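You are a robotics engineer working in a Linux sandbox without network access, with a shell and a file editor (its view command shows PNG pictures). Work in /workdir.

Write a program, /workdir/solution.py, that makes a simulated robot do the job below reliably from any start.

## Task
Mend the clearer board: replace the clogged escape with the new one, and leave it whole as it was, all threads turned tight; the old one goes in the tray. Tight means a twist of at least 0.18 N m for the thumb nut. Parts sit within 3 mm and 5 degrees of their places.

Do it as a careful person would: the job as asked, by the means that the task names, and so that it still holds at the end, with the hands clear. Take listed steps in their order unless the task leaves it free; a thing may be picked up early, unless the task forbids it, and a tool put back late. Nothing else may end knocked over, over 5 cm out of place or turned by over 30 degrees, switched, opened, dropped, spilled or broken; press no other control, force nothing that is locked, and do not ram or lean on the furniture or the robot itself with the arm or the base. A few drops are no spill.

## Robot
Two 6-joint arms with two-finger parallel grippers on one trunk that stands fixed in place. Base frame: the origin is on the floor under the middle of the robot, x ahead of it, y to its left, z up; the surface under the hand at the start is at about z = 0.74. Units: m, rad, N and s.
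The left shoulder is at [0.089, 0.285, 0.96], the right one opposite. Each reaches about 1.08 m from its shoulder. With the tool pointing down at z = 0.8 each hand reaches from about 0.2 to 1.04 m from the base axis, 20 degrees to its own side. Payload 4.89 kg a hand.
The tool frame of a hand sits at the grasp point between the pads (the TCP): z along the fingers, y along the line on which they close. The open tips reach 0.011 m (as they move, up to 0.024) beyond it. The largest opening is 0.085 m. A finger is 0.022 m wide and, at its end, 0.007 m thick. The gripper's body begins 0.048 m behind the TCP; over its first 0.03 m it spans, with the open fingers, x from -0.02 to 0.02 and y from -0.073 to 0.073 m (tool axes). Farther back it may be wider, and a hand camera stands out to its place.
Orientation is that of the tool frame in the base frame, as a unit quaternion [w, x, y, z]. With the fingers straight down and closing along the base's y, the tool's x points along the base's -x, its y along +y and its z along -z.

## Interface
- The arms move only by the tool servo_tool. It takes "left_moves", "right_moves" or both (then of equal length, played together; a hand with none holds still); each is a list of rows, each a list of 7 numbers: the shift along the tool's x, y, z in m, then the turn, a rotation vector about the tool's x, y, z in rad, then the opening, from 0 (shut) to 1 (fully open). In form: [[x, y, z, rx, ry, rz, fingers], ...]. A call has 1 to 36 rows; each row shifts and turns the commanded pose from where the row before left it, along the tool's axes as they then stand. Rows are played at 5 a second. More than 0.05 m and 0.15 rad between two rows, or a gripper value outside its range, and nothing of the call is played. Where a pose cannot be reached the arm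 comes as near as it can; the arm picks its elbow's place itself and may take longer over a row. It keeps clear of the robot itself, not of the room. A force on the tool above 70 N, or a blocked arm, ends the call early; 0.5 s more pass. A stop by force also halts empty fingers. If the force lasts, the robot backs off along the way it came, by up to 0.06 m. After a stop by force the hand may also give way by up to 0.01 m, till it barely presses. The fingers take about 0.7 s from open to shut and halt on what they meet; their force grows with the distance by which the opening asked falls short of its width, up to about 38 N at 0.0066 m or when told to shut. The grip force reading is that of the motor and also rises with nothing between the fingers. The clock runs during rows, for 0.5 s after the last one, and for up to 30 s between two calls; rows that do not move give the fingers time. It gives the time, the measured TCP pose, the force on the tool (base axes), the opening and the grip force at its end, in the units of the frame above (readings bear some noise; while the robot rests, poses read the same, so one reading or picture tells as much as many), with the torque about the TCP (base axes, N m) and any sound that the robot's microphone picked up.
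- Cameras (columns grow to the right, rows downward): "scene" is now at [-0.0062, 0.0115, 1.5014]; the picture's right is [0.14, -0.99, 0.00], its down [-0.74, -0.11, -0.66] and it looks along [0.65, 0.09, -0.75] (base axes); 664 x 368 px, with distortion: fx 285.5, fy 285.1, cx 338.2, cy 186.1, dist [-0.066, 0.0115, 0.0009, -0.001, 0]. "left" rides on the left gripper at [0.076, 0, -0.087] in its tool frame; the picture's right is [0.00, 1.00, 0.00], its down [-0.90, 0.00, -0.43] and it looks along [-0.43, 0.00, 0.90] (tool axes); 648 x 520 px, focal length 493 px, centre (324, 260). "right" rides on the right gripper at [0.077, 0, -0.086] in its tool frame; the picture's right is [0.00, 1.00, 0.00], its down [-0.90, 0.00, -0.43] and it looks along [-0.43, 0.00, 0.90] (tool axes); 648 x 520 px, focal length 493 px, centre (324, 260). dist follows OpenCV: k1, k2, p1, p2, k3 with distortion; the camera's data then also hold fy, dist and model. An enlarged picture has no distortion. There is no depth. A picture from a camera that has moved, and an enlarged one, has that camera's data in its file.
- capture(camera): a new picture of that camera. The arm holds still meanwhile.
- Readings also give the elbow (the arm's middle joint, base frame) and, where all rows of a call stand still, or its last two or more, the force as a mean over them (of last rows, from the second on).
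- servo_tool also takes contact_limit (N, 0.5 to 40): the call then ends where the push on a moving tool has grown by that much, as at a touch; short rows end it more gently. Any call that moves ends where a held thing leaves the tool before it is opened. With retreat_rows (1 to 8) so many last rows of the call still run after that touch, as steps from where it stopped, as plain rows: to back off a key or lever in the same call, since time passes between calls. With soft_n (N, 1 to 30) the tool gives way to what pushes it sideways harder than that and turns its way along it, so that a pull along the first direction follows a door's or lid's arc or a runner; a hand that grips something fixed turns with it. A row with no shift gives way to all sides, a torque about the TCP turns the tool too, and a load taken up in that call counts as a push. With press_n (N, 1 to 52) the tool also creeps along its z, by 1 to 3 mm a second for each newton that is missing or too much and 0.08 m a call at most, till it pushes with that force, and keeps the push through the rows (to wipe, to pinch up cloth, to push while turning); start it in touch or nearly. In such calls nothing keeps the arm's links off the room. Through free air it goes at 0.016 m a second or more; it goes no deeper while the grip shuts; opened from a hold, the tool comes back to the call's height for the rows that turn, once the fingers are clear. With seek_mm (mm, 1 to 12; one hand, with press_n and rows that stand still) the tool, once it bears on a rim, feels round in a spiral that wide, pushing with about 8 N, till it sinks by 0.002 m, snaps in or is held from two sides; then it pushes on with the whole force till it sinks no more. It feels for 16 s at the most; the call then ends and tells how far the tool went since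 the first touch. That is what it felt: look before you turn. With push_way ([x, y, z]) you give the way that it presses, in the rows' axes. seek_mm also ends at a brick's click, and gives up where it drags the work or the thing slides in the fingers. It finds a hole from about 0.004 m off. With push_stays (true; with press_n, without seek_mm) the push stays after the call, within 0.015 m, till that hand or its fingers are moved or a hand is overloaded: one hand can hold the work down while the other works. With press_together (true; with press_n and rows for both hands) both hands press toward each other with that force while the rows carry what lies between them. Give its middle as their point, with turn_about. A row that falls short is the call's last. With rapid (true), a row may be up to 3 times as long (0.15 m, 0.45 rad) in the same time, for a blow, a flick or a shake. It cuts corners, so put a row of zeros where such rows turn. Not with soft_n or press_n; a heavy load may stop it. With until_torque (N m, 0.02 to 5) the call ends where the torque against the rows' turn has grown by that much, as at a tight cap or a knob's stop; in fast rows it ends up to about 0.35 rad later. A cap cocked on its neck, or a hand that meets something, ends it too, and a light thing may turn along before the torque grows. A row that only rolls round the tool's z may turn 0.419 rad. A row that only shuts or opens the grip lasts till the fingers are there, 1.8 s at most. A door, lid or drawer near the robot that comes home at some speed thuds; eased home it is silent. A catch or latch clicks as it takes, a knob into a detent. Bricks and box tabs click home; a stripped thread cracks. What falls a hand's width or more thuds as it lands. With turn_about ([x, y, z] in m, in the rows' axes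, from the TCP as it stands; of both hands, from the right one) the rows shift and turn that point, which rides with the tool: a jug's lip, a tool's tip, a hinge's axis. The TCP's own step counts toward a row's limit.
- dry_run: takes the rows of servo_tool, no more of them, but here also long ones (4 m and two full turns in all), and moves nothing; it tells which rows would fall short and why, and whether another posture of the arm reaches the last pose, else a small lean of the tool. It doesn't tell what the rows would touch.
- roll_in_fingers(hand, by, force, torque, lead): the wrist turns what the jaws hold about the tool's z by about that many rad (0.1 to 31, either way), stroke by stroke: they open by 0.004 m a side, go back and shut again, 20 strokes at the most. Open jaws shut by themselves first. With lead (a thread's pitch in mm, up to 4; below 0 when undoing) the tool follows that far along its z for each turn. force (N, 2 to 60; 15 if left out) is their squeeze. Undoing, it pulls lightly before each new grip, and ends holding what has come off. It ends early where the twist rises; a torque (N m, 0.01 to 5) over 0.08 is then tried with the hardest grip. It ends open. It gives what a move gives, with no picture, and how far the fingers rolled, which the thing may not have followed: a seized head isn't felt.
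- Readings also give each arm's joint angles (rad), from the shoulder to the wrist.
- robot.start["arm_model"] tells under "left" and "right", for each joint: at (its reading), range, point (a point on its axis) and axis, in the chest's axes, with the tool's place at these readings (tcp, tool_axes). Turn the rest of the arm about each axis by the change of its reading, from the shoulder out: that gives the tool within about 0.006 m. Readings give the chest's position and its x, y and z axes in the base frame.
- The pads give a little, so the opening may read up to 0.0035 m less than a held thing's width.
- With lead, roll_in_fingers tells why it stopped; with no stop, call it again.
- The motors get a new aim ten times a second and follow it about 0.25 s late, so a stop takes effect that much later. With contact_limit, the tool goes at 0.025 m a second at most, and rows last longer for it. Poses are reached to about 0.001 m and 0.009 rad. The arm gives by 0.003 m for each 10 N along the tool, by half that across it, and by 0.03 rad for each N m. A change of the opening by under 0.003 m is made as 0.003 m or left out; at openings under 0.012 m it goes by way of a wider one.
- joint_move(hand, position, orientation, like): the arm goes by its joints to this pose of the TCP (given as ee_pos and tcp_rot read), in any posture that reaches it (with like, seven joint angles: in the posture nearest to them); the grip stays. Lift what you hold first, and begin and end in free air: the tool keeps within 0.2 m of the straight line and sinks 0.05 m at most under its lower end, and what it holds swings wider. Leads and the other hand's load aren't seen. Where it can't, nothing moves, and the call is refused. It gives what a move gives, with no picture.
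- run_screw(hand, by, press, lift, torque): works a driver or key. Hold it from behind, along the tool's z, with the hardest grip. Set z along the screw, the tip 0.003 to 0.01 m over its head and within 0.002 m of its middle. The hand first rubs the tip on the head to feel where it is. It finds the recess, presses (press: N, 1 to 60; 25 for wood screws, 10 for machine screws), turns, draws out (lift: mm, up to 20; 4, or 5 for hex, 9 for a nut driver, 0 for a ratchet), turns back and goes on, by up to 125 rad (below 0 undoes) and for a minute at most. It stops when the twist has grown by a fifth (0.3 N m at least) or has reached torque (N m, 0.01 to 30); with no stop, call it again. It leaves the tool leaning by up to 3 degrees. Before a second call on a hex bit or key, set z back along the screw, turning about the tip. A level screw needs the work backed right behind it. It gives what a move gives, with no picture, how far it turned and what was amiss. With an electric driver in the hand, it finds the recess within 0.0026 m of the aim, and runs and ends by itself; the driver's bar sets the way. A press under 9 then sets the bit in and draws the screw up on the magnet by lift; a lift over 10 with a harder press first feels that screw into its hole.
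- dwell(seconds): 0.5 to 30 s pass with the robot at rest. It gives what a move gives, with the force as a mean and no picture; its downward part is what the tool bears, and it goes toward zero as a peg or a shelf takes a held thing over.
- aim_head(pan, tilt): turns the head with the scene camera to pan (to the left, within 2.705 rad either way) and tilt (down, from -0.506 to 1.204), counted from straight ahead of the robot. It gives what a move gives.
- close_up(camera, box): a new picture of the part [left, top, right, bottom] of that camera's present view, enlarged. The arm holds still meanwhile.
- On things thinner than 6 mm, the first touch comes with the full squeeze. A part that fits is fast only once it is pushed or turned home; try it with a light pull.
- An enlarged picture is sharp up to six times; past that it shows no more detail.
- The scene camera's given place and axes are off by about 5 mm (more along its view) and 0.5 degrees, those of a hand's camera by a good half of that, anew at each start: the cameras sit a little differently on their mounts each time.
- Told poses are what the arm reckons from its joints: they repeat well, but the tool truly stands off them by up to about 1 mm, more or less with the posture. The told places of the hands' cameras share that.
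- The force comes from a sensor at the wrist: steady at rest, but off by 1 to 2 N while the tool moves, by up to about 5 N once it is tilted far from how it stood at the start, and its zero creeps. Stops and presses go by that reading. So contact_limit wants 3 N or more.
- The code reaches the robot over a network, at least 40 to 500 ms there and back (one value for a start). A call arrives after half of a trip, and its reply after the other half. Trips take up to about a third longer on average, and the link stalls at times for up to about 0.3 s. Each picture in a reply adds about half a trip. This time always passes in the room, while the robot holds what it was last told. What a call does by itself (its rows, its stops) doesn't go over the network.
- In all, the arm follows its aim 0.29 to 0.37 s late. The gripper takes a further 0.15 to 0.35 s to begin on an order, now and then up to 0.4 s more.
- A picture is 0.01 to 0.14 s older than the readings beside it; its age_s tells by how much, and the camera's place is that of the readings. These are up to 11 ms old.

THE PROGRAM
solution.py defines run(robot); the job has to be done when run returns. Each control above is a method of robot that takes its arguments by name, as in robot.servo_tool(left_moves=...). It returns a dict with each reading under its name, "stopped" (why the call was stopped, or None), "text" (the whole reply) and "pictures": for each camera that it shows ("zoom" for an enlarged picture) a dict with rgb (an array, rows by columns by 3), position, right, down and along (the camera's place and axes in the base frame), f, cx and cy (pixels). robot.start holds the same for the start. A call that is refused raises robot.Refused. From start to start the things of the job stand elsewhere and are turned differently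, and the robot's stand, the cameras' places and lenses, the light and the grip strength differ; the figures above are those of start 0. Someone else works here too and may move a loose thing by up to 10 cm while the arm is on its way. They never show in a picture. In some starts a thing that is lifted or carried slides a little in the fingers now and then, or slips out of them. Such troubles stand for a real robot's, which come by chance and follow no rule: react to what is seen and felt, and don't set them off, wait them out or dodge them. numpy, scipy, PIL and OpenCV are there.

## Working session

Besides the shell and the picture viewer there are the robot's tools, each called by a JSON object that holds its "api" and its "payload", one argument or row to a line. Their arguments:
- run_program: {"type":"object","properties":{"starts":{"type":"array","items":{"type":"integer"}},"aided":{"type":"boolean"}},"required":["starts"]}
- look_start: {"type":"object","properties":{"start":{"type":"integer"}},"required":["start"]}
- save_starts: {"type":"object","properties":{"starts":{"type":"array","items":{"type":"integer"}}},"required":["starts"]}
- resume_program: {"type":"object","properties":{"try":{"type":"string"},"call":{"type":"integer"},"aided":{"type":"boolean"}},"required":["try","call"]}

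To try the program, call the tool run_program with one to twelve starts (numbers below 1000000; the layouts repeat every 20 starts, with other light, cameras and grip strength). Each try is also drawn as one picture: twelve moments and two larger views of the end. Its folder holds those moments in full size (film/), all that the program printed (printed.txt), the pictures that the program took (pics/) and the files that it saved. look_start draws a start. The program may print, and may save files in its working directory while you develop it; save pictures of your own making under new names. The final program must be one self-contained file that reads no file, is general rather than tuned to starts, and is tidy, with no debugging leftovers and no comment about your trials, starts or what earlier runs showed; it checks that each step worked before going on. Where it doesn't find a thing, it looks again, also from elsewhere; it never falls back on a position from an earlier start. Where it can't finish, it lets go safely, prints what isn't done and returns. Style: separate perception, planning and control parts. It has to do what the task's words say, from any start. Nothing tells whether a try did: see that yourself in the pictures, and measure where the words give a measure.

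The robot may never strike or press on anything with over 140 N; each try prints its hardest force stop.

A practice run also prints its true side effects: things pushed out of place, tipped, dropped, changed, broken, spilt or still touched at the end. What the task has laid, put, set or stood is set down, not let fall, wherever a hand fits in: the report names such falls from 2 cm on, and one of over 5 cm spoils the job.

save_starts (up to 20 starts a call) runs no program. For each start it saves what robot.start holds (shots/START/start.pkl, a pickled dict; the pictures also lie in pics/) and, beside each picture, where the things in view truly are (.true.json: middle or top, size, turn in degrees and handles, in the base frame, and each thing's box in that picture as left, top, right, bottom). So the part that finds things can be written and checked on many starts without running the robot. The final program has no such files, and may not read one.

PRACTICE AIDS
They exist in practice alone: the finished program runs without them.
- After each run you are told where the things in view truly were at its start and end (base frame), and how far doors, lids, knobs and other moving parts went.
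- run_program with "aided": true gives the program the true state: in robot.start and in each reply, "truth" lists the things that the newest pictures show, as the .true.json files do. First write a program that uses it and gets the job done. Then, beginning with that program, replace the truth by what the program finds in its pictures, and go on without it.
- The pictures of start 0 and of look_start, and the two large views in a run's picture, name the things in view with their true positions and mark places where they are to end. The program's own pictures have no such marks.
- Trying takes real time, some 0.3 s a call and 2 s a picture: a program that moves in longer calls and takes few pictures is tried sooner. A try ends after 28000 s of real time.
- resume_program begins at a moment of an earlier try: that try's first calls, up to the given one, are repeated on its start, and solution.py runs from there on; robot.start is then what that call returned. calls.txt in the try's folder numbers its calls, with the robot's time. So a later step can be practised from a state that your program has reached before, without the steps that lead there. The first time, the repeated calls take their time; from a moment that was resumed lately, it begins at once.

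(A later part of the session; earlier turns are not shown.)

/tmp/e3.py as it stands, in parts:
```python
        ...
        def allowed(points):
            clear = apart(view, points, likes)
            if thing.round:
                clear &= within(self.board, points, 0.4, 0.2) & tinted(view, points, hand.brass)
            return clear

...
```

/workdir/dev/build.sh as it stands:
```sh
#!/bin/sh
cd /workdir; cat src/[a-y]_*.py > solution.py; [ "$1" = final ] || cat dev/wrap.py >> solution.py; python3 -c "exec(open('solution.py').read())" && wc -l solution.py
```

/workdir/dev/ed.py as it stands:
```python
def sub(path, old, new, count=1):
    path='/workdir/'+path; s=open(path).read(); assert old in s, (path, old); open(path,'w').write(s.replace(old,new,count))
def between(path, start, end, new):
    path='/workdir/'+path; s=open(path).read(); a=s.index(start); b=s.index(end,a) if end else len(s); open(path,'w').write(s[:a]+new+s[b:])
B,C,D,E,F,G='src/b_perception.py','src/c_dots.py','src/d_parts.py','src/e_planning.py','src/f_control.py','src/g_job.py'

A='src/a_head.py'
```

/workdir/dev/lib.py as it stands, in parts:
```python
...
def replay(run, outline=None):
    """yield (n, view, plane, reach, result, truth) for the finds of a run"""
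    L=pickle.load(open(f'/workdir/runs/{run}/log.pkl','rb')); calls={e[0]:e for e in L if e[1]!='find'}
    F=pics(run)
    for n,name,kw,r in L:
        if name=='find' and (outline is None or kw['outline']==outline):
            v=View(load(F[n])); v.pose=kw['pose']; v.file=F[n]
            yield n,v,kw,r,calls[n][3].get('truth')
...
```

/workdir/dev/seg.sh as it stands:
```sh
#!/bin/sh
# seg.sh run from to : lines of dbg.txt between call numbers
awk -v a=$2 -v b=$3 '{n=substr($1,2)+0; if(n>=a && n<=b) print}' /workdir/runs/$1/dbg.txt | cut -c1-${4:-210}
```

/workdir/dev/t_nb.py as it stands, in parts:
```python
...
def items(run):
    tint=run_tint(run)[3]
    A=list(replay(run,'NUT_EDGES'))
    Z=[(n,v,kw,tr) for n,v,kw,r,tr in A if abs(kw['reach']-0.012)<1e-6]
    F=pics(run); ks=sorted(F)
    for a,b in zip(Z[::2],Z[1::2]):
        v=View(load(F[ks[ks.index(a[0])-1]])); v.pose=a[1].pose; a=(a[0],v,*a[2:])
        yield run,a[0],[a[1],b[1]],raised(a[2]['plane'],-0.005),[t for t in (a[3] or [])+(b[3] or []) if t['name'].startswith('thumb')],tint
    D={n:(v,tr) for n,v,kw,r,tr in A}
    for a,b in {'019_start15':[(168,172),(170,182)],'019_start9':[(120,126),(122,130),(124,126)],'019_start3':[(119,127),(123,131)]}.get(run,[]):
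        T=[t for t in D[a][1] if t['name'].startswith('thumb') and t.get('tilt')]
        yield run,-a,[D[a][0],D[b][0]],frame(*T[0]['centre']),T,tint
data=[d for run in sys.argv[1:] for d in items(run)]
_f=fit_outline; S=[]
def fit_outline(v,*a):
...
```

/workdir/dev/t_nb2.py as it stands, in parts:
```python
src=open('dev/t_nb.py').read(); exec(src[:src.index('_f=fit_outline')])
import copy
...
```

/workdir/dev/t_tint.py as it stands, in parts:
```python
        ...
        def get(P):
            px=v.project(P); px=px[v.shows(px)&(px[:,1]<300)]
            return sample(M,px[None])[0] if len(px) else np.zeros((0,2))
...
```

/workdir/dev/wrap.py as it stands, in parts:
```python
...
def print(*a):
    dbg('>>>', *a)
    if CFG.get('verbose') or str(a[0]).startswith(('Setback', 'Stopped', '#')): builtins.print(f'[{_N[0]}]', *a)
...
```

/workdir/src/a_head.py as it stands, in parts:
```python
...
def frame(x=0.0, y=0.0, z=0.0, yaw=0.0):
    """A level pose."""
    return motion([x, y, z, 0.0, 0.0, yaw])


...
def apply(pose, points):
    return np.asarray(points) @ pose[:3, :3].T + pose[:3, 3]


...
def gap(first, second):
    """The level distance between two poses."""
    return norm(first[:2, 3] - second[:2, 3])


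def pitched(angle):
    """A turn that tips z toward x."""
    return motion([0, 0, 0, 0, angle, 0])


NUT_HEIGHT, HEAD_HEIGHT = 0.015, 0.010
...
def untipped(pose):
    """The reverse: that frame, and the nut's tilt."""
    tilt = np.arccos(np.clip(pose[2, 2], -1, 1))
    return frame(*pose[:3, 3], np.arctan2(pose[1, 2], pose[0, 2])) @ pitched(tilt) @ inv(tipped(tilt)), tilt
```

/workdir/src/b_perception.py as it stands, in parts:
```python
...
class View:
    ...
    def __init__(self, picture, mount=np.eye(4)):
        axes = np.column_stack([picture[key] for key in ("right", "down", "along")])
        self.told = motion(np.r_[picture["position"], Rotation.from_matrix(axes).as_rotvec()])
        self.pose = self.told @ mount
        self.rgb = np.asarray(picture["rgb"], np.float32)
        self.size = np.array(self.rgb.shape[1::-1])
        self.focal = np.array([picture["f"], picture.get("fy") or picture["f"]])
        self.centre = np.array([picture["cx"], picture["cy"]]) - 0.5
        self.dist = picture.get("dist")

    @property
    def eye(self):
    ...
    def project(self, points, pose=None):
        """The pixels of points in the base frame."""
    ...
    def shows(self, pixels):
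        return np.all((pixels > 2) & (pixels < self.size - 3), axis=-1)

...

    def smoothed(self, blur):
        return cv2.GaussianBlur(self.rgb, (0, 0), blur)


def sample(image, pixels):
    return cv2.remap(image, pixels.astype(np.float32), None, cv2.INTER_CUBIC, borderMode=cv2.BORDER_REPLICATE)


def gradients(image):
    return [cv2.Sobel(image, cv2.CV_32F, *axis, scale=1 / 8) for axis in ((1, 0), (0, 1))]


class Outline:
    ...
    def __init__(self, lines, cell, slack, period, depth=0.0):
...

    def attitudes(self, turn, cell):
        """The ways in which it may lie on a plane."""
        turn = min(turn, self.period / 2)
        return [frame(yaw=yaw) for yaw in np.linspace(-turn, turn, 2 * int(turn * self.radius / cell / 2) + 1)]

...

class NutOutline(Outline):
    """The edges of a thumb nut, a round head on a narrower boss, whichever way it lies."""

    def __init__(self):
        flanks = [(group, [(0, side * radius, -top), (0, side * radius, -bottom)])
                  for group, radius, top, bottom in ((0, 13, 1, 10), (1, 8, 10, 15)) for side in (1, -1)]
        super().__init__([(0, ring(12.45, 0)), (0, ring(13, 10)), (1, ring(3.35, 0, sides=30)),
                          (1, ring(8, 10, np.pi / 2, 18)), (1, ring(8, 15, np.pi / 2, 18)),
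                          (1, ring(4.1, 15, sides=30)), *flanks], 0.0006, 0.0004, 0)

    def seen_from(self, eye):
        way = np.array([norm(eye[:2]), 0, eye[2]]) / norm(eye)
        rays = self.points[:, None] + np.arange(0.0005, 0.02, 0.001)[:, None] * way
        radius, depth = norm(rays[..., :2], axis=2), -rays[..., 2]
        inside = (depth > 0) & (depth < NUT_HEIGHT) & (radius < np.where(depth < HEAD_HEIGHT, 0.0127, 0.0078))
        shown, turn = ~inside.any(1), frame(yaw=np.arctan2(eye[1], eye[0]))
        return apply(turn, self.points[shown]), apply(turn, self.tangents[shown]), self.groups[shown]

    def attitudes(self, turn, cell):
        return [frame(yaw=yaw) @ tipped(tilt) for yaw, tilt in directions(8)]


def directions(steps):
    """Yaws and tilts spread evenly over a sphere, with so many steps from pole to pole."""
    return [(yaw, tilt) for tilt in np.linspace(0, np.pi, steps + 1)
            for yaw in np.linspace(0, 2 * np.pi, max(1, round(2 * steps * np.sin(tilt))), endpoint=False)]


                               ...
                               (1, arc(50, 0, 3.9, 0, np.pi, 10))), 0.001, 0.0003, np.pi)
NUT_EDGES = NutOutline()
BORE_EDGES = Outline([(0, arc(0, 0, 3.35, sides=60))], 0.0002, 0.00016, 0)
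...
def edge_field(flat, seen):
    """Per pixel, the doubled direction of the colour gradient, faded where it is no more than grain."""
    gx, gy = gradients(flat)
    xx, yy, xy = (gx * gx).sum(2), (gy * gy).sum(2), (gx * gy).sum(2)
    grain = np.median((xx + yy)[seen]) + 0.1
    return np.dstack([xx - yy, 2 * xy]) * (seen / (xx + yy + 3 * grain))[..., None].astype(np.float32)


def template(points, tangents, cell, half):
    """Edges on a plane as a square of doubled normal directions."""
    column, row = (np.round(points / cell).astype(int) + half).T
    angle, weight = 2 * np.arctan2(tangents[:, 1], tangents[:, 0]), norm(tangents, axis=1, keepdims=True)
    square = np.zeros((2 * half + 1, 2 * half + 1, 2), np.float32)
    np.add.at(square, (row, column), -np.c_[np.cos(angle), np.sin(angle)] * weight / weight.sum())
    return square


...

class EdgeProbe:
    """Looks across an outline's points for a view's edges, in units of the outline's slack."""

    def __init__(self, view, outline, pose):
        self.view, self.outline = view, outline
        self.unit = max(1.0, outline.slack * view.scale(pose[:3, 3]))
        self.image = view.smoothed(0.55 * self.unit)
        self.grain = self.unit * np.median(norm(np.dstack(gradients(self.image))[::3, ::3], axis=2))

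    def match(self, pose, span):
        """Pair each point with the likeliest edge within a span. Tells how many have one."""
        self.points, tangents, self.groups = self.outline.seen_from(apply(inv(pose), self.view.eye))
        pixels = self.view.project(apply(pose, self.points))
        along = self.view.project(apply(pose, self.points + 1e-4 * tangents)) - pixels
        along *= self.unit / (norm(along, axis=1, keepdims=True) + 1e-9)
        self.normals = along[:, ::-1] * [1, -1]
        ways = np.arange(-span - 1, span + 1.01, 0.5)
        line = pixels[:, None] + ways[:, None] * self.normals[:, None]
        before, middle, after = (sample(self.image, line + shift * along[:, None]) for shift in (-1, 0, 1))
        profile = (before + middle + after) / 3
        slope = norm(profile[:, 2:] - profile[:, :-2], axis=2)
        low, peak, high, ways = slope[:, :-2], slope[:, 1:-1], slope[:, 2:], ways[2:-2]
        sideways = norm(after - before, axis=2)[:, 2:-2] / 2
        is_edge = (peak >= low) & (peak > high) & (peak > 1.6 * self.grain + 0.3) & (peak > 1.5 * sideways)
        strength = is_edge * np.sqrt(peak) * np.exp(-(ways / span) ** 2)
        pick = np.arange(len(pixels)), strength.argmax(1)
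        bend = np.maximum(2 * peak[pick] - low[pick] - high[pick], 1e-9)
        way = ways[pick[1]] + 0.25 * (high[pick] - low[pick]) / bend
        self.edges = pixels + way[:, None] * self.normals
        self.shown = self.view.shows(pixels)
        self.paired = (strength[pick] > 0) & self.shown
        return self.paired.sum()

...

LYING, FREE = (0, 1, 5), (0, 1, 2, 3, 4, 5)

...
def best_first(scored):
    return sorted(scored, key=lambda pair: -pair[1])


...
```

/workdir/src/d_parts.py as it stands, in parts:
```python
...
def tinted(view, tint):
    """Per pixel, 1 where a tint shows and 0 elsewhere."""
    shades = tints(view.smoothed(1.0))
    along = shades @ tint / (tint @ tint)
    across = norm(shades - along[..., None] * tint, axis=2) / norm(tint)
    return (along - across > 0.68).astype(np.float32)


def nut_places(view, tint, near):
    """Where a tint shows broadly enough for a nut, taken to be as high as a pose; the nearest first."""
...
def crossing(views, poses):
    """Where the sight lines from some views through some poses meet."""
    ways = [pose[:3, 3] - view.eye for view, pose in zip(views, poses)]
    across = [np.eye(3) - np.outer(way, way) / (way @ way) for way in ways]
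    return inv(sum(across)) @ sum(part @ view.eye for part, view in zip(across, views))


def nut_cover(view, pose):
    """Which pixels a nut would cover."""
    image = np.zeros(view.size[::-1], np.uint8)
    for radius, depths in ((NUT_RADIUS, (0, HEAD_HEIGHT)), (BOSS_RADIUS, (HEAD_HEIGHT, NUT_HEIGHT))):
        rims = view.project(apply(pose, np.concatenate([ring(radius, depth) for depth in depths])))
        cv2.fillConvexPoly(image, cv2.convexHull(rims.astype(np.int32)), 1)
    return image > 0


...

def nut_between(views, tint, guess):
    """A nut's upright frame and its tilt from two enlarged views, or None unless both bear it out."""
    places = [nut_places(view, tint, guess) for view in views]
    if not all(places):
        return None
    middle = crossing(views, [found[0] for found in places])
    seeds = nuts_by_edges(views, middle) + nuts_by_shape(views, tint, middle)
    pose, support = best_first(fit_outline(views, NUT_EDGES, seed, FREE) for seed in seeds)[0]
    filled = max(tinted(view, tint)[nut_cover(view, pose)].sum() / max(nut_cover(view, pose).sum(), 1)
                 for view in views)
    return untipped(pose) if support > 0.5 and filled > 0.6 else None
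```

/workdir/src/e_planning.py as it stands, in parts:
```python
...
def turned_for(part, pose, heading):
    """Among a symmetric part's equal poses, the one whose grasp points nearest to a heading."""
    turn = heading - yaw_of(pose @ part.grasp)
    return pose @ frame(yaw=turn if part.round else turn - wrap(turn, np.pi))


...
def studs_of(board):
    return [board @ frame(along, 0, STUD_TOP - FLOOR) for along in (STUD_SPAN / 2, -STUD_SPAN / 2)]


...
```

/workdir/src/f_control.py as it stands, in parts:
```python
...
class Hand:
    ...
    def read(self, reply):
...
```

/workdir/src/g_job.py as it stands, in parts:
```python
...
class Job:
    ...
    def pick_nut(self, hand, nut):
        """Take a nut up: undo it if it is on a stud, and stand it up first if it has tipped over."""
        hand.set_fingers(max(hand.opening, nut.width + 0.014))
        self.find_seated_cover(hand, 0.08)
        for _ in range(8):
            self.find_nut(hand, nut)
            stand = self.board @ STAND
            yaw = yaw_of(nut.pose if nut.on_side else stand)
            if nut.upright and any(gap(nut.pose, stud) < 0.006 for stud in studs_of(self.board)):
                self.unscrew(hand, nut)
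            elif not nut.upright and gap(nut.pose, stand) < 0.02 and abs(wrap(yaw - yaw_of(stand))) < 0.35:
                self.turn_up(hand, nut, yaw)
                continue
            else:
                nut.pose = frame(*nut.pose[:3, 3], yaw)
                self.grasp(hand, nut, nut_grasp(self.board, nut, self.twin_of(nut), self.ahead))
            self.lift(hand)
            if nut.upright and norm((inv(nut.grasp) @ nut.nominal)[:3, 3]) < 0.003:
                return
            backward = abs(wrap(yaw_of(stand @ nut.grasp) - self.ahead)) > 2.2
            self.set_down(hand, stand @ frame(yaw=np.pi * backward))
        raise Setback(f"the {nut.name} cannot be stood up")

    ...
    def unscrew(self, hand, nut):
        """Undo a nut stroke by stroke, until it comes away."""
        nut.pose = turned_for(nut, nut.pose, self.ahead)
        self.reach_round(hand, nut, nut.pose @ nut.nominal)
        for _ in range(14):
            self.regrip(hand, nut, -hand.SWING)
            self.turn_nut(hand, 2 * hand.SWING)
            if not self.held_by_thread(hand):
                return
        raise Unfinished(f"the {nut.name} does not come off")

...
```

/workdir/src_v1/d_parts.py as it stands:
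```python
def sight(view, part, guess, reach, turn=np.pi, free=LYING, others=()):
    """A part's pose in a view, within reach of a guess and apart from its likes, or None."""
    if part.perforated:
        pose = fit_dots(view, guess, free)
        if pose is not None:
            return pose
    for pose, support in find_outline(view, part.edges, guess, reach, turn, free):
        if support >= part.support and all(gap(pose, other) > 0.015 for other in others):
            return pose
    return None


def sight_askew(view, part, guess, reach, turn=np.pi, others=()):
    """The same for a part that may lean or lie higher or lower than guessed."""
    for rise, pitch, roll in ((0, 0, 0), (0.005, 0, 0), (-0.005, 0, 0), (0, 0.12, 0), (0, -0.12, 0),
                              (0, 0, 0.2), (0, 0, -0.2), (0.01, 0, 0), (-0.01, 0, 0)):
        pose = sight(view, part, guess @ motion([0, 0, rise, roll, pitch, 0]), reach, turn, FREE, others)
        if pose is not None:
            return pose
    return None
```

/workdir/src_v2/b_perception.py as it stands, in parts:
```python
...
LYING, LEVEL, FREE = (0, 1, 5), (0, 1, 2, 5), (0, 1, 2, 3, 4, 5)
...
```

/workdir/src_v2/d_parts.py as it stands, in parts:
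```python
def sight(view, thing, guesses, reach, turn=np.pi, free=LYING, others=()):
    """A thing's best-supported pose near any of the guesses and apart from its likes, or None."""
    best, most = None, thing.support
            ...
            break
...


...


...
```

```bash
cd /workdir; cat > /tmp/e5.py <<'EOF'
exec(open('/workdir/dev/ed.py').read())
between(D,'def nut_cover(',None,'''def nut_between(views, tint, guess):
    """A nut's upright frame and its tilt from two enlarged views, or None unless both bear it out."""
    places = [nut_places(view, tint, guess) for view in views]
    if not all(places):
        return None
    middle = crossing(views, [found[0] for found in places])
    best, most = None, 0.5
    for yaw, tilt in directions(6):
        for depth in (0.001, 0.004, 0.008) if tilt == 0 else (0.002, 0.007):
            pose = frame(*middle - [0, 0, depth], yaw) @ pitched(tilt) @ frame(z=HEAD_HEIGHT / 2)
            for outline in (ROUGH_NUT_EDGES, NUT_EDGES):
                pose, support = fit_outline(views, outline, pose, FREE)
            if support > most and norm(apply(pose, [0, 0, -HEAD_HEIGHT / 2]) - middle) < 0.014:
                best, most = pose, support
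        if most > 0.8:
            break
    return None if best is None else untipped(best)


''')
between(B,'''
    def attitudes(self, turn, cell):
        """The ways''','\n\nclass NutOutline','')
between(B,'''
    def attitudes(self, turn, cell):
        return [frame(yaw''','\n\ndef directions','')
sub(B,'''    def __init__(self):
        flanks''','''    def __init__(self, slack):
        flanks''')
sub(B,'*flanks], 0.0006, 0.0004, 0)','*flanks], 0.0006, slack, 0)')
sub(B,'NUT_EDGES = NutOutline()','NUT_EDGES, ROUGH_NUT_EDGES = NutOutline(0.0004), NutOutline(0.001)')
between(B,'def template(','class EdgeProbe','''def template(outline, yaw, cell, half):
    """A turned outline as a square of doubled normal directions."""
    points, tangents = apply(frame(yaw=yaw), [outline.points, outline.tangents])
    column, row = (np.round(points[:, :2] / cell).astype(int) + half).T
    angle = 2 * np.arctan2(tangents[:, 1], tangents[:, 0])
    square = np.zeros((2 * half + 1, 2 * half + 1, 2), np.float32)
    np.add.at(square, (row, column), -np.c_[np.cos(angle), np.sin(angle)] / len(angle))
    return square


def candidates(view, outline, plane, reach, turn, count, allowed):
    """Likely poses of a flat outline, within reach and turn of a pose in its plane, with their scores."""
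    scale = view.scale(plane[:3, 3])
    cell, turn = max(outline.cell, 0.6 / scale), min(turn, outline.period / 2)
    yaws = np.linspace(-turn, turn, 2 * int(turn * outline.radius / cell / 2) + 1)
    side = int(outline.radius / cell) + 2
    half = int(reach / cell) + side
    x, y = np.meshgrid(*[np.arange(-half, half + 1) * cell] * 2)
    points = apply(plane, np.dstack([x, y, 0 * x]))
    pixels = view.project(points)
    seen = view.shows(pixels)
    if not seen.any():
        return []
    flat = sample(view.smoothed(max(0.5, 0.5 * cell * scale)), pixels)
    field = cv2.GaussianBlur(edge_field(flat, seen), (0, 0), 0.7)
    scores = np.array([cv2.matchTemplate(field, template(outline, yaw, cell, side), cv2.TM_CCORR)
                       for yaw in yaws])
    best, found = scores.max(0), []
    if allowed is not None:
        best *= allowed(points[side:-side, side:-side])
    while len(found) < count and best.max() > 0.1:
        row, column = np.unravel_index(best.argmax(), best.shape)
        spot = np.array([column, row]) + side - half
        found.append((plane @ frame(*spot * cell, yaw=yaws[scores[:, row, column].argmax()]), best.max()))
        cv2.circle(best, (int(column), int(row)), max(3, int(reach / cell / 15)), 0, -1)
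    return found


''')
sub(B,'''        self.dist = picture.get("dist")
''','''        self.dist = picture.get("dist")
        self.blurred = {}
''')
between(B,'    def smoothed(self','def sample(','''    def smoothed(self, blur):
        """The picture, blurred by about so many pixels, and the usual size of its gradients."""
        blur = float(f"{blur:.2g}")
        if blur not in self.blurred:
            image = cv2.GaussianBlur(self.rgb, (0, 0), blur)
            self.blurred[blur] = image, np.median(norm(np.dstack(gradients(image))[::3, ::3], axis=2))
        return self.blurred[blur]


''')
sub(B,'view.smoothed(max(0.5, 0.5 * cell * scale))','view.smoothed(max(0.5, 0.5 * cell * scale))[0]')
sub(B,'''        self.image = view.smoothed(0.55 * self.unit)
        self.grain = self.unit * np.median(norm(np.dstack(gradients(self.image))[::3, ::3], axis=2))
''','''        self.image, grain = view.smoothed(0.55 * self.unit)
        self.least = 1.6 * self.unit * grain + 0.3
''')
sub(B,'(peak > 1.6 * self.grain + 0.3)','(peak > self.least)')
sub(D,'view.smoothed(1.0)','view.smoothed(1.0)[0]')
EOF
python3 /tmp/e5.py; cat > dev/t_nb3.py <<'EOF'
src=open('dev/t_nb.py').read(); exec(src[:src.index('_f=fit_outline')])
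_f=fit_outline; S=[]
def fit_outline(v,o,*a):
    r=_f(v,o,*a)
    if o is NUT_EDGES: S.append(r)
    return r
def job(k):
    run,n,views,g,T,tint=data[k]; S.clear(); t0=time.process_time(); r=nut_between(views,tint,g)
    if not S: return None
    p,m=best_first(S)[0]
    c=apply(p,[0,0,-.0075]); t=min(T,key=lambda t:norm(c-t['centre']))
    wrong=max([s for q,s in S if q[:3,2]@p[:3,2]<0.97 or norm((q-p)[:3,3])>0.0015]+[0])
    return '%s %d best %.2f hits %d/%d next %.2f tilt %s/%s err %.1f %.1fs'%(run[4:],n,m,sum(s>m-0.08 for _,s in S),len(S),wrong,r and round(np.degrees(r[1])),t.get('tilt'),norm(c-t['centre'])*1e3,time.process_time()-t0)
with Pool(2) as P: R=list(filter(None,P.map(job,range(len(data)),1)))
for a,b in zip(R[::2],R[1::2]+['']): print(a.ljust(75),b)
EOF
time python3 dev/t_nb3.py 019_start15 019_start9 019_start3 019_start6 018_start6 018_start7 018_start15 2>&1 | head -60
```

```text
Still running in the background as job /tmp/bash_jobs.1000/1796fa22b4dc (pid 5110).
```

```bash
cat /tmp/bash_jobs.1000/1796fa22b4dc/stdout /tmp/bash_jobs.1000/1796fa22b4dc/stderr | head -70; ls /tmp/bash_jobs.1000/1796fa22b4dc; ps aux --sort=-%cpu | head -5 | cut -c1-160
```

```text
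pid
stderr
stdout
waiter
USER       PID %CPU %MEM    VSZ   RSS TTY      STAT START   TIME COMMAND
root        51  0.6  0.0      0     0 ?        S    13:06   2:32 [kswapd0]
```

```bash
kill -- -$(cat /tmp/bash_jobs.1000/1796fa22b4dc/pid); sleep 1; pkill -f t_nb3.py; cd /workdir; python3 - <<'EOF'
exec(open('/workdir/dev/ed.py').read())
sub(B,'''        blur = float(f"{blur:.2g}")
''','''        blur = 1.1 ** round(np.log(blur) / np.log(1.1))
''')
s=open('dev/t_nb3.py').read()
s=s.replace("    if not S: return None\n","    for v in views: v.blurred.clear()\n    if not S: return None\n")
open('dev/t_nb3.py','w').write(s)
s=open('dev/t_nb.py').read()
s=s.replace("A=list(replay(run,'NUT_EDGES'))","A=[a for a in replay(run,'NUT_EDGES') if abs(a[2]['reach']-0.012)<1e-6 or 118<a[0]<183]")
open('dev/t_nb.py','w').write(s)
EOF
time timeout 280 python3 dev/t_nb3.py 019_start15 019_start9 019_start3 019_start6 2>&1 | head -40;  timeout 280 python3 dev/t_nb3.py 018_start6 018_start7 018_start15 2>&1 | head -40
```

```text
start15 50 best 0.94 hits 1/5 next 0.64 tilt 2/0 err 1.5 1.0s               start15 110 best 0.93 hits 1/85 next 0.56 tilt 180/180 err 1.7 13.5s
start15 127 best 0.95 hits 1/85 next 0.53 tilt 180/180 err 1.3 13.8s        start15 141 best 0.86 hits 1/41 next 0.37 tilt 90/90 err 1.3 6.8s
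start15 155 best 0.98 hits 3/3 next 0.00 tilt 2/0 err 1.2 0.6s              start15 -168 best 0.84 hits 2/49 next 0.40 tilt 91/90 err 1.2 7.3s
start15 -170 best 0.82 hits 2/49 next 0.36 tilt 91/90 err 0.9 7.2s          start9 47 best 0.65 hits 14/93 next 0.30 tilt 11/0 err 2.0 15.8s
start9 107 best 0.95 hits 3/3 next 0.00 tilt 2/0 err 1.7 0.5s               start9 -120 best 0.00 hits 93/93 next 0.00 tilt None/90 err 212.7 0.6s
start9 -122 best 0.83 hits 2/47 next 0.39 tilt 90/90 err 1.4 7.0s           start9 -124 best 0.00 hits 93/93 next 0.00 tilt None/90 err 176.9 0.6s
start3 46 best 0.92 hits 3/3 next 0.00 tilt 2/0 err 1.9 0.6s                start3 106 best 0.95 hits 3/3 next 0.00 tilt 2/0 err 2.5 0.6s
start3 -119 best 0.67 hits 14/93 next 0.26 tilt 18/19 err 2.3 12.9s         start3 -123 best 0.60 hits 1/93 next 0.27 tilt 16/19 err 2.3 13.2s
start6 37 best 0.76 hits 4/93 next 0.45 tilt 8/0 err 1.5 15.5s              start6 97 best 0.93 hits 3/3 next 0.00 tilt 2/0 err 1.6 0.6s
start6 116 best 0.92 hits 1/87 next 0.53 tilt 180/180 err 0.9 14.0s         start6 133 best 0.92 hits 1/87 next 0.43 tilt 179/180 err 1.7 14.0s
start6 147 best 0.80 hits 5/93 next 0.51 tilt 90/90 err 1.4 14.6s           start6 161 best 0.95 hits 3/3 next 0.00 tilt 2/0 err 1.5 0.6s
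start6 180 best 0.96 hits 3/3 next 0.00 tilt 2/0 err 1.5 0.6s               start6 199 best 0.74 hits 13/93 next 0.25 tilt 3/0 err 1.5 14.7s
start6 218 best 0.89 hits 1/87 next 0.40 tilt 180/180 err 1.5 13.4s         start6 235 best 0.93 hits 1/85 next 0.40 tilt 180/180 err 1.5 13.3s
start6 249 best 0.81 hits 1/41 next 0.41 tilt 90/90 err 0.6 6.6s            start6 263 best 0.96 hits 3/3 next 0.00 tilt 2/0 err 1.8 0.6s
start6 283 best 0.96 hits 3/3 next 0.00 tilt 2/0 err 1.6 0.6s               start6 343 best 0.80 hits 8/93 next 0.36 tilt 6/0 err 1.2 14.9s
start6 370 best 0.80 hits 2/93 next 0.42 tilt 6/0 err 1.3 14.2s             
start6 36 best 0.75 hits 5/93 next 0.33 tilt 4/0 err 1.5 15.4s              start6 95 best 0.94 hits 3/3 next 0.00 tilt 2/0 err 1.7 0.6s
start6 163 best 0.20 hits 18/93 next 0.19 tilt None/90 err 229.0 13.8s      start6 196 best 0.30 hits 3/93 next 0.23 tilt None/90 err 232.8 14.2s
start6 229 best 0.30 hits 1/93 next 0.21 tilt None/90 err 233.3 13.9s       start6 258 best 0.24 hits 16/93 next 0.23 tilt None/90 err 233.0 13.5s
start6 288 best 0.73 hits 4/93 next 0.29 tilt 90/90 err 1.4 14.9s           start6 303 best 0.81 hits 2/43 next 0.45 tilt 90/90 err 1.6 6.7s
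start6 316 best 0.96 hits 3/3 next 0.00 tilt 2/0 err 1.5 0.6s               start6 334 best 0.81 hits 2/49 next 0.37 tilt 90/90 err 1.3 7.7s
start6 348 best 0.82 hits 2/49 next 0.30 tilt 90/90 err 1.7 7.5s            start6 362 best 0.81 hits 2/49 next 0.39 tilt 90/90 err 1.7 7.8s
start6 376 best 0.87 hits 2/49 next 0.36 tilt 90/90 err 1.8 7.5s            start6 390 best 0.87 hits 2/49 next 0.35 tilt 90/90 err 1.0 7.7s
start6 404 best 0.85 hits 2/49 next 0.37 tilt 90/90 err 1.8 7.7s            start6 418 best 0.78 hits 5/93 next 0.39 tilt 90/90 err 1.4 15.3s
start6 432 best 0.75 hits 4/93 next 0.38 tilt 90/90 err 1.0 15.1s           start7 36 best 0.79 hits 25/93 next 0.35 tilt 3/0 err 1.4 14.3s
start7 95 best 0.90 hits 3/3 next 0.00 tilt 1/0 err 1.9 0.5s                start7 112 best 0.90 hits 3/3 next 0.00 tilt 1/0 err 1.8 0.5s
start7 138 best 0.75 hits 8/93 next 0.29 tilt 91/90 err 2.9 14.3s           start7 153 best 0.79 hits 2/93 next 0.39 tilt 90/90 err 2.6 14.9s
start7 166 best 0.86 hits 3/3 next 0.00 tilt 1/0 err 1.6 0.6s               start7 171 best 0.88 hits 3/3 next 0.00 tilt 2/0 err 1.2 0.6s
start7 189 best 0.83 hits 2/5 next 0.10 tilt 38/37 err 1.1 0.8s             start7 204 best 0.93 hits 3/3 next 0.00 tilt 1/0 err 1.9 0.6s
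start7 222 best 0.87 hits 3/3 next 0.00 tilt 2/0 err 1.9 0.5s               start7 240 best 0.84 hits 3/3 next 0.00 tilt 3/0 err 1.4 0.5s
start7 294 best 0.84 hits 3/3 next 0.00 tilt 1/0 err 1.6 0.5s               start7 320 best 0.79 hits 18/93 next 0.36 tilt 4/0 err 1.1 14.8s
start15 36 best 0.67 hits 15/93 next 0.33 tilt 5/0 err 1.3 15.6s            start15 95 best 0.96 hits 1/85 next 0.53 tilt 180/180 err 1.1 14.4s
start15 110 best 0.95 hits 1/85 next 0.52 tilt 180/180 err 1.6 14.4s        start15 123 best 0.85 hits 1/41 next 0.31 tilt 90/90 err 1.4 7.0s
start15 136 best 0.92 hits 3/3 next 0.00 tilt 2/0 err 1.4 0.6s              start15 154 best 0.64 hits 6/93 next 0.42 tilt 92/90 err 1.2 14.8s
start15 169 best 0.85 hits 1/41 next 0.35 tilt 90/90 err 1.1 6.8s           start15 182 best 0.96 hits 3/3 next 0.00 tilt 2/0 err 1.4 0.6s
start15 200 best 0.96 hits 3/3 next 0.00 tilt 2/0 err 1.3 0.6s              start15 217 best 0.95 hits 3/3 next 0.00 tilt 2/0 err 1.6 0.5s
start15 234 best 0.89 hits 3/3 next 0.00 tilt 39/38 err 1.8 0.6s            start15 248 best 0.88 hits 3/3 next 0.00 tilt 14/14 err 0.6 0.6s
start15 262 best 0.94 hits 3/3 next 0.00 tilt 14/14 err 0.8 0.6s            start15 276 best 0.94 hits 3/3 next 0.00 tilt 14/14 err 0.8 0.6s
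start15 290 best 0.90 hits 3/3 next 0.00 tilt 2/0 err 1.7 0.6s              start15 308 best 0.94 hits 3/3 next 0.00 tilt 2/0 err 1.4 0.6s
start15 360 best 0.89 hits 2/3 next 0.00 tilt 2/0 err 1.4 0.6s              start15 386 best 0.92 hits 2/3 next 0.60 tilt 2/0 err 1.1 0.6s
real	2m12.376s
user	4m8.474s
sys	0m0.638s
```

```bash
cd /workdir; cat > /tmp/e6.py <<'EOF'
exec(open('/workdir/dev/ed.py').read())
between(D,'def nut_between(',None,'''def nut_fits(views, middle):
    """Fits of a nut about a middle from attitudes all round, each with its support; level ones first."""
    level = ((ROUGH_NUT_EDGES, LEVEL), (NUT_EDGES, LEVEL), (NUT_EDGES, FREE))
    free = ((ROUGH_NUT_EDGES, FREE), (NUT_EDGES, FREE))
    starts = [(0.0, tilt, depth, level) for tilt in (0, np.pi) for depth in (0.005, 0.001, 0.008, -0.002)]
    starts += [(yaw, tilt, depth, free) for depth in (0.002, 0.007) for yaw, tilt in directions(6)]
    for yaw, tilt, depth, stages in starts:
        pose = frame(*middle - [0, 0, depth], yaw) @ pitched(tilt) @ frame(z=HEAD_HEIGHT / 2)
        for outline, axes in stages:
            pose, support = fit_outline(views, outline, pose, axes)
        if norm(apply(pose, [0, 0, -HEAD_HEIGHT / 2]) - middle) < 0.014:
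            yield pose, support


def nut_between(views, tint, guess):
    """A nut's upright frame and its tilt from two enlarged views, or None unless both bear it out."""
    places = [nut_places(view, tint, guess) for view in views]
    if not all(places):
        return None
    best, most = None, 0.5
    for pose, support in nut_fits(views, crossing(views, [found[0] for found in places])):
        if support > most:
            best, most = pose, support
        if most > 0.8:
            break
    return None if best is None else untipped(best)


''')
sub(B,'LYING, FREE = (0, 1, 5), (0, 1, 2, 3, 4, 5)','LYING, LEVEL, FREE = (0, 1, 5), (0, 1, 2), (0, 1, 2, 3, 4, 5)     # the axes along which a fit may move')
sub(G,'''            if nut.upright and any(gap(nut.pose, stud) < 0.006 for stud in studs_of(self.board)):
                self.unscrew(hand, nut)''','''            if nut.tilt < 0.3 and any(gap(nut.pose, stud) < 0.004 for stud in studs_of(self.board)):
                self.unscrew(hand, nut)''')
sub(G,'''        nut.pose = turned_for(nut, nut.pose, self.ahead)
        self.reach_round''','''        nut.pose, nut.tilt = turned_for(nut, nut.pose, self.ahead), 0.0
        self.reach_round''')
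s=open('/workdir/dev/t_nb3.py').read()
s=s.replace("if o is NUT_EDGES: S.append(r)","if o is NUT_EDGES and a[1]==FREE: S.append(r)").replace("def job(k):","import os\nif os.environ.get('UP'): data=[d for d in data if d[4] and min(d[4],key=lambda t:gap(d[3],frame(*t['centre']))).get('tilt',0) in (0,180) and min(gap(d[3],frame(*t['centre'])) for t in d[4])<0.01]\ndef job(k):")
open('/workdir/dev/t_nb3.py','w').write(s)
EOF
python3 /tmp/e6.py; UP=1 timeout 250 python3 dev/t_nb3.py 019_start15 019_start9 019_start3 019_start6 2>&1 | head -40;  UP=1 timeout 250 python3 dev/t_nb3.py 018_start6 018_start7 018_start15 2>&1 | head -40
```

```text
start15 50 best 0.94 hits 1/1 next 0.00 tilt 2/0 err 1.5 0.3s               start15 110 best 0.93 hits 1/5 next 0.27 tilt 180/180 err 1.7 1.0s
start15 127 best 0.95 hits 1/5 next 0.37 tilt 180/180 err 1.3 0.8s          start15 155 best 0.98 hits 1/1 next 0.00 tilt 2/0 err 1.2 0.3s
start9 47 best 0.88 hits 1/1 next 0.00 tilt 2/0 err 1.6 0.3s                start9 107 best 0.95 hits 1/1 next 0.00 tilt 2/0 err 1.7 0.2s
start3 46 best 0.92 hits 1/1 next 0.00 tilt 2/0 err 1.8 0.3s                start3 106 best 0.95 hits 1/1 next 0.00 tilt 2/0 err 2.5 0.2s
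start6 37 best 0.90 hits 1/1 next 0.00 tilt 2/0 err 1.5 0.2s                start6 97 best 0.93 hits 1/1 next 0.00 tilt 2/0 err 1.6 0.3s
start6 116 best 0.92 hits 1/5 next 0.33 tilt 180/180 err 0.9 0.8s           start6 133 best 0.92 hits 1/5 next 0.33 tilt 179/180 err 1.7 0.9s
start6 161 best 0.95 hits 1/1 next 0.00 tilt 2/0 err 1.5 0.2s               start6 180 best 0.96 hits 1/1 next 0.00 tilt 2/0 err 1.5 0.2s
start6 199 best 0.74 hits 15/100 next 0.25 tilt 3/0 err 1.4 16.3s           start6 218 best 0.89 hits 1/5 next 0.37 tilt 180/180 err 1.5 0.9s
start6 235 best 0.93 hits 1/5 next 0.37 tilt 180/180 err 1.5 0.9s           start6 263 best 0.95 hits 1/1 next 0.00 tilt 2/0 err 1.8 0.3s
start6 283 best 0.97 hits 1/1 next 0.00 tilt 2/0 err 1.6 0.3s               start6 343 best 0.93 hits 1/1 next 0.00 tilt 2/0 err 1.1 0.3s
start6 370 best 0.93 hits 1/1 next 0.00 tilt 2/0 err 1.7 0.2s               
start6 36 best 0.91 hits 1/1 next 0.00 tilt 2/0 err 1.6 0.3s                start6 95 best 0.94 hits 1/1 next 0.00 tilt 2/0 err 1.7 0.3s
start6 316 best 0.95 hits 1/1 next 0.00 tilt 2/0 err 1.4 0.3s               start7 36 best 0.79 hits 28/100 next 0.35 tilt 3/0 err 1.4 15.3s
start7 95 best 0.90 hits 1/1 next 0.00 tilt 2/0 err 2.0 0.2s                start7 112 best 0.89 hits 1/1 next 0.00 tilt 1/0 err 1.8 0.2s
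start7 166 best 0.86 hits 1/1 next 0.00 tilt 1/0 err 1.6 0.2s               start7 171 best 0.88 hits 1/1 next 0.00 tilt 2/0 err 1.3 0.2s
start7 204 best 0.92 hits 1/1 next 0.00 tilt 1/0 err 1.9 0.2s               start7 222 best 0.87 hits 1/1 next 0.00 tilt 1/0 err 1.9 0.2s
start7 240 best 0.82 hits 1/1 next 0.00 tilt 3/0 err 1.4 0.2s               start7 294 best 0.84 hits 1/1 next 0.00 tilt 1/0 err 1.7 0.2s
start7 320 best 0.79 hits 21/100 next 0.36 tilt 4/0 err 1.1 15.7s           start15 36 best 0.93 hits 1/1 next 0.00 tilt 2/0 err 1.6 0.2s
start15 95 best 0.96 hits 1/5 next 0.40 tilt 180/180 err 1.1 0.8s           start15 110 best 0.95 hits 1/5 next 0.33 tilt 180/180 err 1.6 0.8s
start15 136 best 0.92 hits 1/1 next 0.00 tilt 2/0 err 1.4 0.2s              start15 182 best 0.95 hits 1/1 next 0.00 tilt 2/0 err 1.5 0.2s
start15 200 best 0.96 hits 1/1 next 0.00 tilt 2/0 err 1.3 0.2s              start15 217 best 0.95 hits 1/1 next 0.00 tilt 2/0 err 1.6 0.2s
start15 290 best 0.90 hits 1/1 next 0.00 tilt 2/0 err 1.7 0.2s              start15 308 best 0.94 hits 1/1 next 0.00 tilt 2/0 err 1.4 0.2s
start15 360 best 0.89 hits 1/1 next 0.00 tilt 2/0 err 1.4 0.2s              start15 386 best 0.93 hits 1/1 next 0.00 tilt 2/0 err 1.2 0.2s
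```

```bash
cd /workdir; echo '{"mode":"nutdrop","n":5}' > dev/cfg.json; dev/build.sh
```

```text
1562 solution.py
```

{"api": "run_program", "payload": {
  "starts": [15,9,3],
  "aided": true
}}

```text
start 15: the program ran to its end; ended at 693 s after 364 calls; force stops 0; side effects: none; picture: runs/020_start15/film.png
truly, at the start (base frame, m): clearer board middle [0.496, 0.059, 0.761], turned -100.0 degrees; new escape middle [0.447, 0.395, 0.748], turned 166.0 degrees; perforated cover middle [0.496, 0.059, 0.778], turned -100.0 degrees; thumb nut middle [0.505, 0.108, 0.78], turned -100.0 degrees; thumb nut middle [0.488, 0.01, 0.78], turned -100.0 degrees; clogged escape middle [0.496, 0.059, 0.762], turned -100.0 degrees; tray top [0.444, -0.323, 0.744], turned -109.0 degrees; leaflet middle [0.822, 0.004, 0.873], turned -90.0 degrees; tray middle [0.444, -0.323, 0.756], turned -109.0 degrees
truly, at the end (base frame, m): clearer board middle [0.494, 0.06, 0.761], turned -100.0 degrees; new escape middle [0.447, 0.395, 0.748], turned 166.0 degrees; perforated cover middle [0.494, 0.06, 0.778], turned -100.0 degrees; thumb nut middle [0.502, 0.11, 0.78], turned -83.0 degrees; thumb nut middle [0.486, 0.011, 0.78], turned -58.0 degrees; clogged escape middle [0.494, 0.06, 0.762], turned -100.0 degrees; tray top [0.444, -0.323, 0.744], turned -109.0 degrees; separator middle [0.525, -0.811, 0.792], turned 0.0 degrees; separator middle [0.525, -0.846, 0.792], turned 0.0 degrees; separator middle [0.525, -0.879, 0.792], turned 0.0 degrees; tray middle [0.444, -0.323, 0.756], turned -109.0 degrees
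[84] # drop
[146] # drop
[163] # drop
[180] # drop
[197] # drop
[336] # breakaway left nut [23, 17, 16, 9, 5, 3, 4, 5, 4, 2, 2, 2, 4, 3]
[363] # breakaway right nut [6, 14, 14, 13, 9, 6, -1, 7, 3, 1, 1, 1, 2, 0]

start 9: the program ran to its end; ended at 604 s after 329 calls; force stops 0; side effects: none; picture: runs/020_start9/film.png
truly, at the start (base frame, m): clearer board middle [0.65, 0.017, 0.761], turned -89.0 degrees; new escape middle [0.588, 0.382, 0.748], turned -120.0 degrees; perforated cover middle [0.65, 0.017, 0.778], turned -89.0 degrees; thumb nut middle [0.649, 0.067, 0.78], turned -89.0 degrees; thumb nut middle [0.65, -0.033, 0.78], turned -89.0 degrees; clogged escape middle [0.65, 0.017, 0.762], turned -89.0 degrees; tray top [0.634, -0.328, 0.744], turned -110.0 degrees; tray middle [0.634, -0.328, 0.756], turned -110.0 degrees
truly, at the end (base frame, m): clearer board middle [0.65, 0.016, 0.761], turned -89.0 degrees; new escape middle [0.588, 0.382, 0.748], turned -120.0 degrees; perforated cover middle [0.65, 0.016, 0.778], turned -89.0 degrees; thumb nut middle [0.649, 0.066, 0.78], turned -78.0 degrees; thumb nut middle [0.65, -0.034, 0.78], turned -54.0 degrees; clogged escape middle [0.65, 0.016, 0.762], turned -89.0 degrees; tray top [0.634, -0.328, 0.744], turned -110.0 degrees; separator middle [0.625, -0.861, 0.792], turned 0.0 degrees; tray middle [0.634, -0.328, 0.756], turned -110.0 degrees
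[94] # drop
[111] # drop
[128] # drop
[144] Setback: the left nut is not between the fingers as it should be
[160] Setback: the left nut is not between the fingers as it should be
[177] # drop
[194] # drop
[301] # breakaway left nut [17, 19, 14, 13, 6, 4, 4, 4, 6, 5, 6, 6, 7, 6]
[328] # breakaway right nut [17, 11, 11, 20, 10, 16, 14, 9, 6, 6, 8, 1, 2, 2]

start 3: the program ran to its end; ended at 824 s after 428 calls; force stops 0; side effects: none; picture: runs/020_start3/film.png
truly, at the start (base frame, m): clearer board middle [0.422, 0.051, 0.761], turned -90.0 degrees; new escape middle [0.59, 0.446, 0.748], turned -25.0 degrees; perforated cover middle [0.422, 0.051, 0.778], turned -90.0 degrees; thumb nut middle [0.422, 0.101, 0.78], turned -90.0 degrees; thumb nut middle [0.422, 0.001, 0.78], turned -90.0 degrees; clogged escape middle [0.422, 0.051, 0.762], turned -90.0 degrees; tray top [0.606, -0.273, 0.744], turned -98.0 degrees; tray middle [0.606, -0.273, 0.756], turned -98.0 degrees; leaflet middle [0.843, 0.062, 0.873], turned -77.0 degrees; clay plant pot middle [0.9, -0.39, 0.81], turned -98.0 degrees
truly, at the end (base frame, m): clearer board middle [0.423, 0.051, 0.761], turned -90.0 degrees; new escape middle [0.59, 0.446, 0.748], turned -25.0 degrees; perforated cover middle [0.423, 0.051, 0.778], turned -90.0 degrees; thumb nut middle [0.423, 0.101, 0.78], turned 127.0 degrees; thumb nut middle [0.422, 0.001, 0.78], turned -42.0 degrees; clogged escape middle [0.423, 0.051, 0.762], turned -90.0 degrees; tray top [0.606, -0.273, 0.744], turned -98.0 degrees; separator middle [0.525, -0.761, 0.792], turned 0.0 degrees; separator middle [0.525, -0.796, 0.792], turned 0.0 degrees; separator middle [0.525, -0.829, 0.792], turned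 0.0 degrees
[101] # drop
[149] # drop
[183] # drop
[231] # drop
[285] # drop
[400] # breakaway left nut [11, 9, 9, 21, 22, 10, 12, 2, 7, 5, 2, 2, 1, 2]
[427] # breakaway right nut [18, 16, 13, 9, 8, 7, 4, 3, 2, 2, 3, 3, 2, 4]
```

```bash
cd /workdir; cat dev/tight.py; dev/seg.sh 020_start9 255 302 150 | grep " l t" | cut -c1-135 | head -60
```

```text
import sys, pickle, numpy as np
for run in sys.argv[1:]:
    L=[e for e in pickle.load(open(f'/workdir/runs/{run}/log.pkl','rb')) if e[1]=='servo_tool' and 'left_moves' in e[2]]
    seq=[];out=[]
    for n,_,kw,r in L:
        rows=np.array(kw['left_moves'])
        if len(rows)==1 and 0.03<rows[0,5]<0.1 and rows[0,6]==0: seq.append((n,r['left_ft_torque'][2],r['left_grasp_force']))
        elif seq: print(run,seq[0][0],'grip %.0f'%seq[0][2],' '.join('%2.0f'%(100*t) for _,t,_ in seq)); seq=[]
[255]    l t486 1 rows  [649.1  66.  802.9] j7 2.85 F [0.3, 0.7, 1.9] Tz 0.02 w 0.0258 33.6  
[256]    l t493 20 rows {'until_torque': 0.1} [649.   66.3 802.3] j7 -2.845 F [0.0, 0.5, -1.0] Tz 0.01 w 0.0258 33.7  
[257]    l t495 1 rows  [649.2  66.3 803.1] j7 -2.854 F [0.1, 1.1, 1.5] Tz 0.0 w 0.0377 0.1  
[258]    l t498 14 rows  [649.   66.5 801.2] j7 2.857 F [0.7, 1.1, 1.4] Tz 0.04 w 0.0377 0.0  
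[259]    l t500 1 rows  [649.   66.4 801.3] j7 2.854 F [0.8, 1.1, 1.6] Tz 0.05 w 0.0255 34.1  
[260]    l t505 20 rows {'until_torque': 0.1} [648.9  66.2 800.5] j7 -2.848 F [-0.1, 0.5, -1.2] Tz -0.01 w 0.0255 34.2  
[261]    l t508 1 rows  [648.9  66.3 801.6] j7 -2.848 F [0.2, 0.3, 1.4] Tz 0.01 w 0.0377 0.1  
[262]    l t511 14 rows  [648.7  65.9 800. ] j7 2.852 F [-0.5, 1.0, 0.9] Tz 0.03 w 0.0377 0.1  
[263]    l t513 1 rows  [648.8  66.  800.2] j7 2.85 F [0.2, 1.1, 0.9] Tz 0.01 w 0.0252 33.6  
[264]    l t517 20 rows {'until_torque': 0.1} [648.9  66.1 799.6] j7 -0.815 F [1.4, 0.6, 0.5] Tz -0.07 w 0.0252 33.8 stopped in row 14 
[265]    l t518 1 rows  [648.9  66.1 799.6] j7 -0.815 F [0.5, 0.4, 0.5] Tz 0.02 w 0.0371 0.0  
[266]    l t521 9 rows  [648.9  66.2 799.9] j7 2.854 F [0.4, 1.0, 0.4] Tz 0.01 w 0.0371 0.0  
[267]    l t522 1 rows  [648.8  66.2 799.9] j7 2.85 F [0.5, 1.3, 0.4] Tz 0.07 w 0.0252 34.2  
[268]    l t523 1 rows  [648.8  66.2 799.8] j7 2.8 F [0.9, 1.1, 1.5] Tz 0.17 w 0.0252 34.2  
[269]    l t524 1 rows  [648.8  66.3 799.8] j7 2.738 F [-0.4, 0.7, 1.2] Tz 0.2 w 0.0252 34.3  
[270]    l t525 1 rows  [648.8  66.3 799.8] j7 2.679 F [0.1, 0.7, 1.4] Tz 0.25 w 0.0252 33.7  
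[271]    l t526 1 rows  [648.8  66.3 799.8] j7 2.62 F [-0.4, 0.9, 0.8] Tz 0.3 w 0.0252 33.9  
[272]    l t527 1 rows  [648.8  66.3 799.8] j7 2.56 F [-0.2, 0.9, 1.3] Tz 0.3 w 0.0252 33.4  
[273]    l t529 1 rows  [648.8  66.3 799.8] j7 2.55 F [0.4, 0.7, 0.8] Tz 0.01 w 0.0371 0.1  
[274]    l t530 5 rows  [648.7  66.5 829.8] j7 2.55 F [-0.4, 1.4, 0.6] Tz 0.01 w 0.0371 0.1  
[275]    l t536 21 rows  [662.7 116.3 867.2] j7 0.276 F [-0.1, 0.1, 0.9] Tz 0.03 w 0.0371 0.0  
[277]    l t538 6 rows  [663.6 116.  868.2] j7 0.276 F [-0.2, 0.6, 0.8] Tz 0.02 w 0.0371 0.1  
[279]    l t540 8 rows  [664.4  15.1 867.6] j7 0.417 F [0.2, 1.1, 0.8] Tz 0.0 w 0.0371 0.2  
[281]    l t542 1 rows  [664.4  15.1 867.7] j7 0.417 F [0.3, 1.1, 0.7] Tz 0.01 w 0.0333 0.0  
[282]    l t544 3 rows  [648.8  66.4 829.1] j7 0.356 F [0.2, 0.3, 1.3] Tz 0.04 w 0.0333 0.1  
[283]    l t546 9 rows {'contact_limit': 4.0} [648.8  66.2 799.9] j7 0.354 F [0.4, 1.0, 1.8] Tz 0.02 w 0.0333 0.0  
[284]    l t547 1 rows  [648.9  66.2 799.9] j7 0.0 F [0.2, 1.1, 1.2] Tz 0.05 w 0.0333 0.2  
[285]    l t549 1 rows  [648.9  66.3 799.9] j7 0.002 F [0.4, 0.5, 1.0] Tz -0.02 w 0.0252 34.3  
[286]    l t550 1 rows  [648.9  66.2 799.9] j7 0.058 F [-0.5, 1.6, 2.4] Tz -0.12 w 0.0252 33.7  
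[287]    l t551 1 rows  [648.9  66.2 799.9] j7 0.115 F [-0.3, 1.1, 0.7] Tz -0.14 w 0.0252 34.0  
[288]    l t552 1 rows  [648.9  66.2 799.9] j7 0.176 F [-0.1, 1.3, 1.6] Tz -0.09 w 0.0252 33.5  
[289]    l t553 1 rows  [648.9  66.2 799.9] j7 0.241 F [0.6, -0.3, 1.6] Tz -0.08 w 0.0252 34.0  
[290]    l t554 1 rows  [648.9  66.2 799.9] j7 0.3 F [-0.2, 1.8, 2.6] Tz -0.01 w 0.0252 34.0  
[291]    l t555 1 rows  [648.9  66.2 799.9] j7 0.365 F [-0.6, 1.7, 2.5] Tz 0.01 w 0.0252 34.2  
[292]    l t556 1 rows  [648.8  66.1 799.9] j7 0.422 F [-0.4, 1.0, 2.0] Tz 0.01 w 0.0252 34.4  
[293]    l t557 1 rows  [648.8  66.1 799.9] j7 0.483 F [0.4, 1.0, 1.7] Tz 0.01 w 0.0252 33.8  
[294]    l t558 1 rows  [648.8  66.1 799.9] j7 0.543 F [-0.1, 0.3, 1.3] Tz -0.01 w 0.0252 34.0  
[295]    l t559 1 rows  [648.8  66.1 799.9] j7 0.599 F [0.2, 0.8, 0.9] Tz 0.0 w 0.0252 33.4  
[296]    l t560 1 rows  [648.8  66.1 799.9] j7 0.661 F [0.1, 1.0, 1.3] Tz -0.01 w 0.0252 33.9  
[297]    l t560 1 rows  [648.9  66.1 799.9] j7 0.726 F [0.0, 0.7, 1.8] Tz -0.01 w 0.0252 34.1  
[298]    l t562 1 rows  [648.9  66.1 799.9] j7 0.782 F [0.4, 0.4, 0.9] Tz -0.02 w 0.0252 33.5  
[299]    l t562 1 rows  [648.9  66.1 799.9] j7 0.843 F [0.1, 0.2, 1.4] Tz -0.01 w 0.0252 33.2  
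[300]    l t564 1 rows  [648.8  66.1 799.9] j7 0.843 F [0.2, 0.3, 1.4] Tz 0.02 w 0.0371 0.0  
[301]    l t566 5 rows  [648.7  66.2 829.6] j7 0.843 F [-0.2, 0.7, 0.7] Tz 0.0 w 0.0371 0.1  
[302]    l t568 9 rows  [663.8  17.2 867.6] j7 0.414 F [0.4, 1.0, 1.0] Tz -0.01 w 0.0371 0.0  
```

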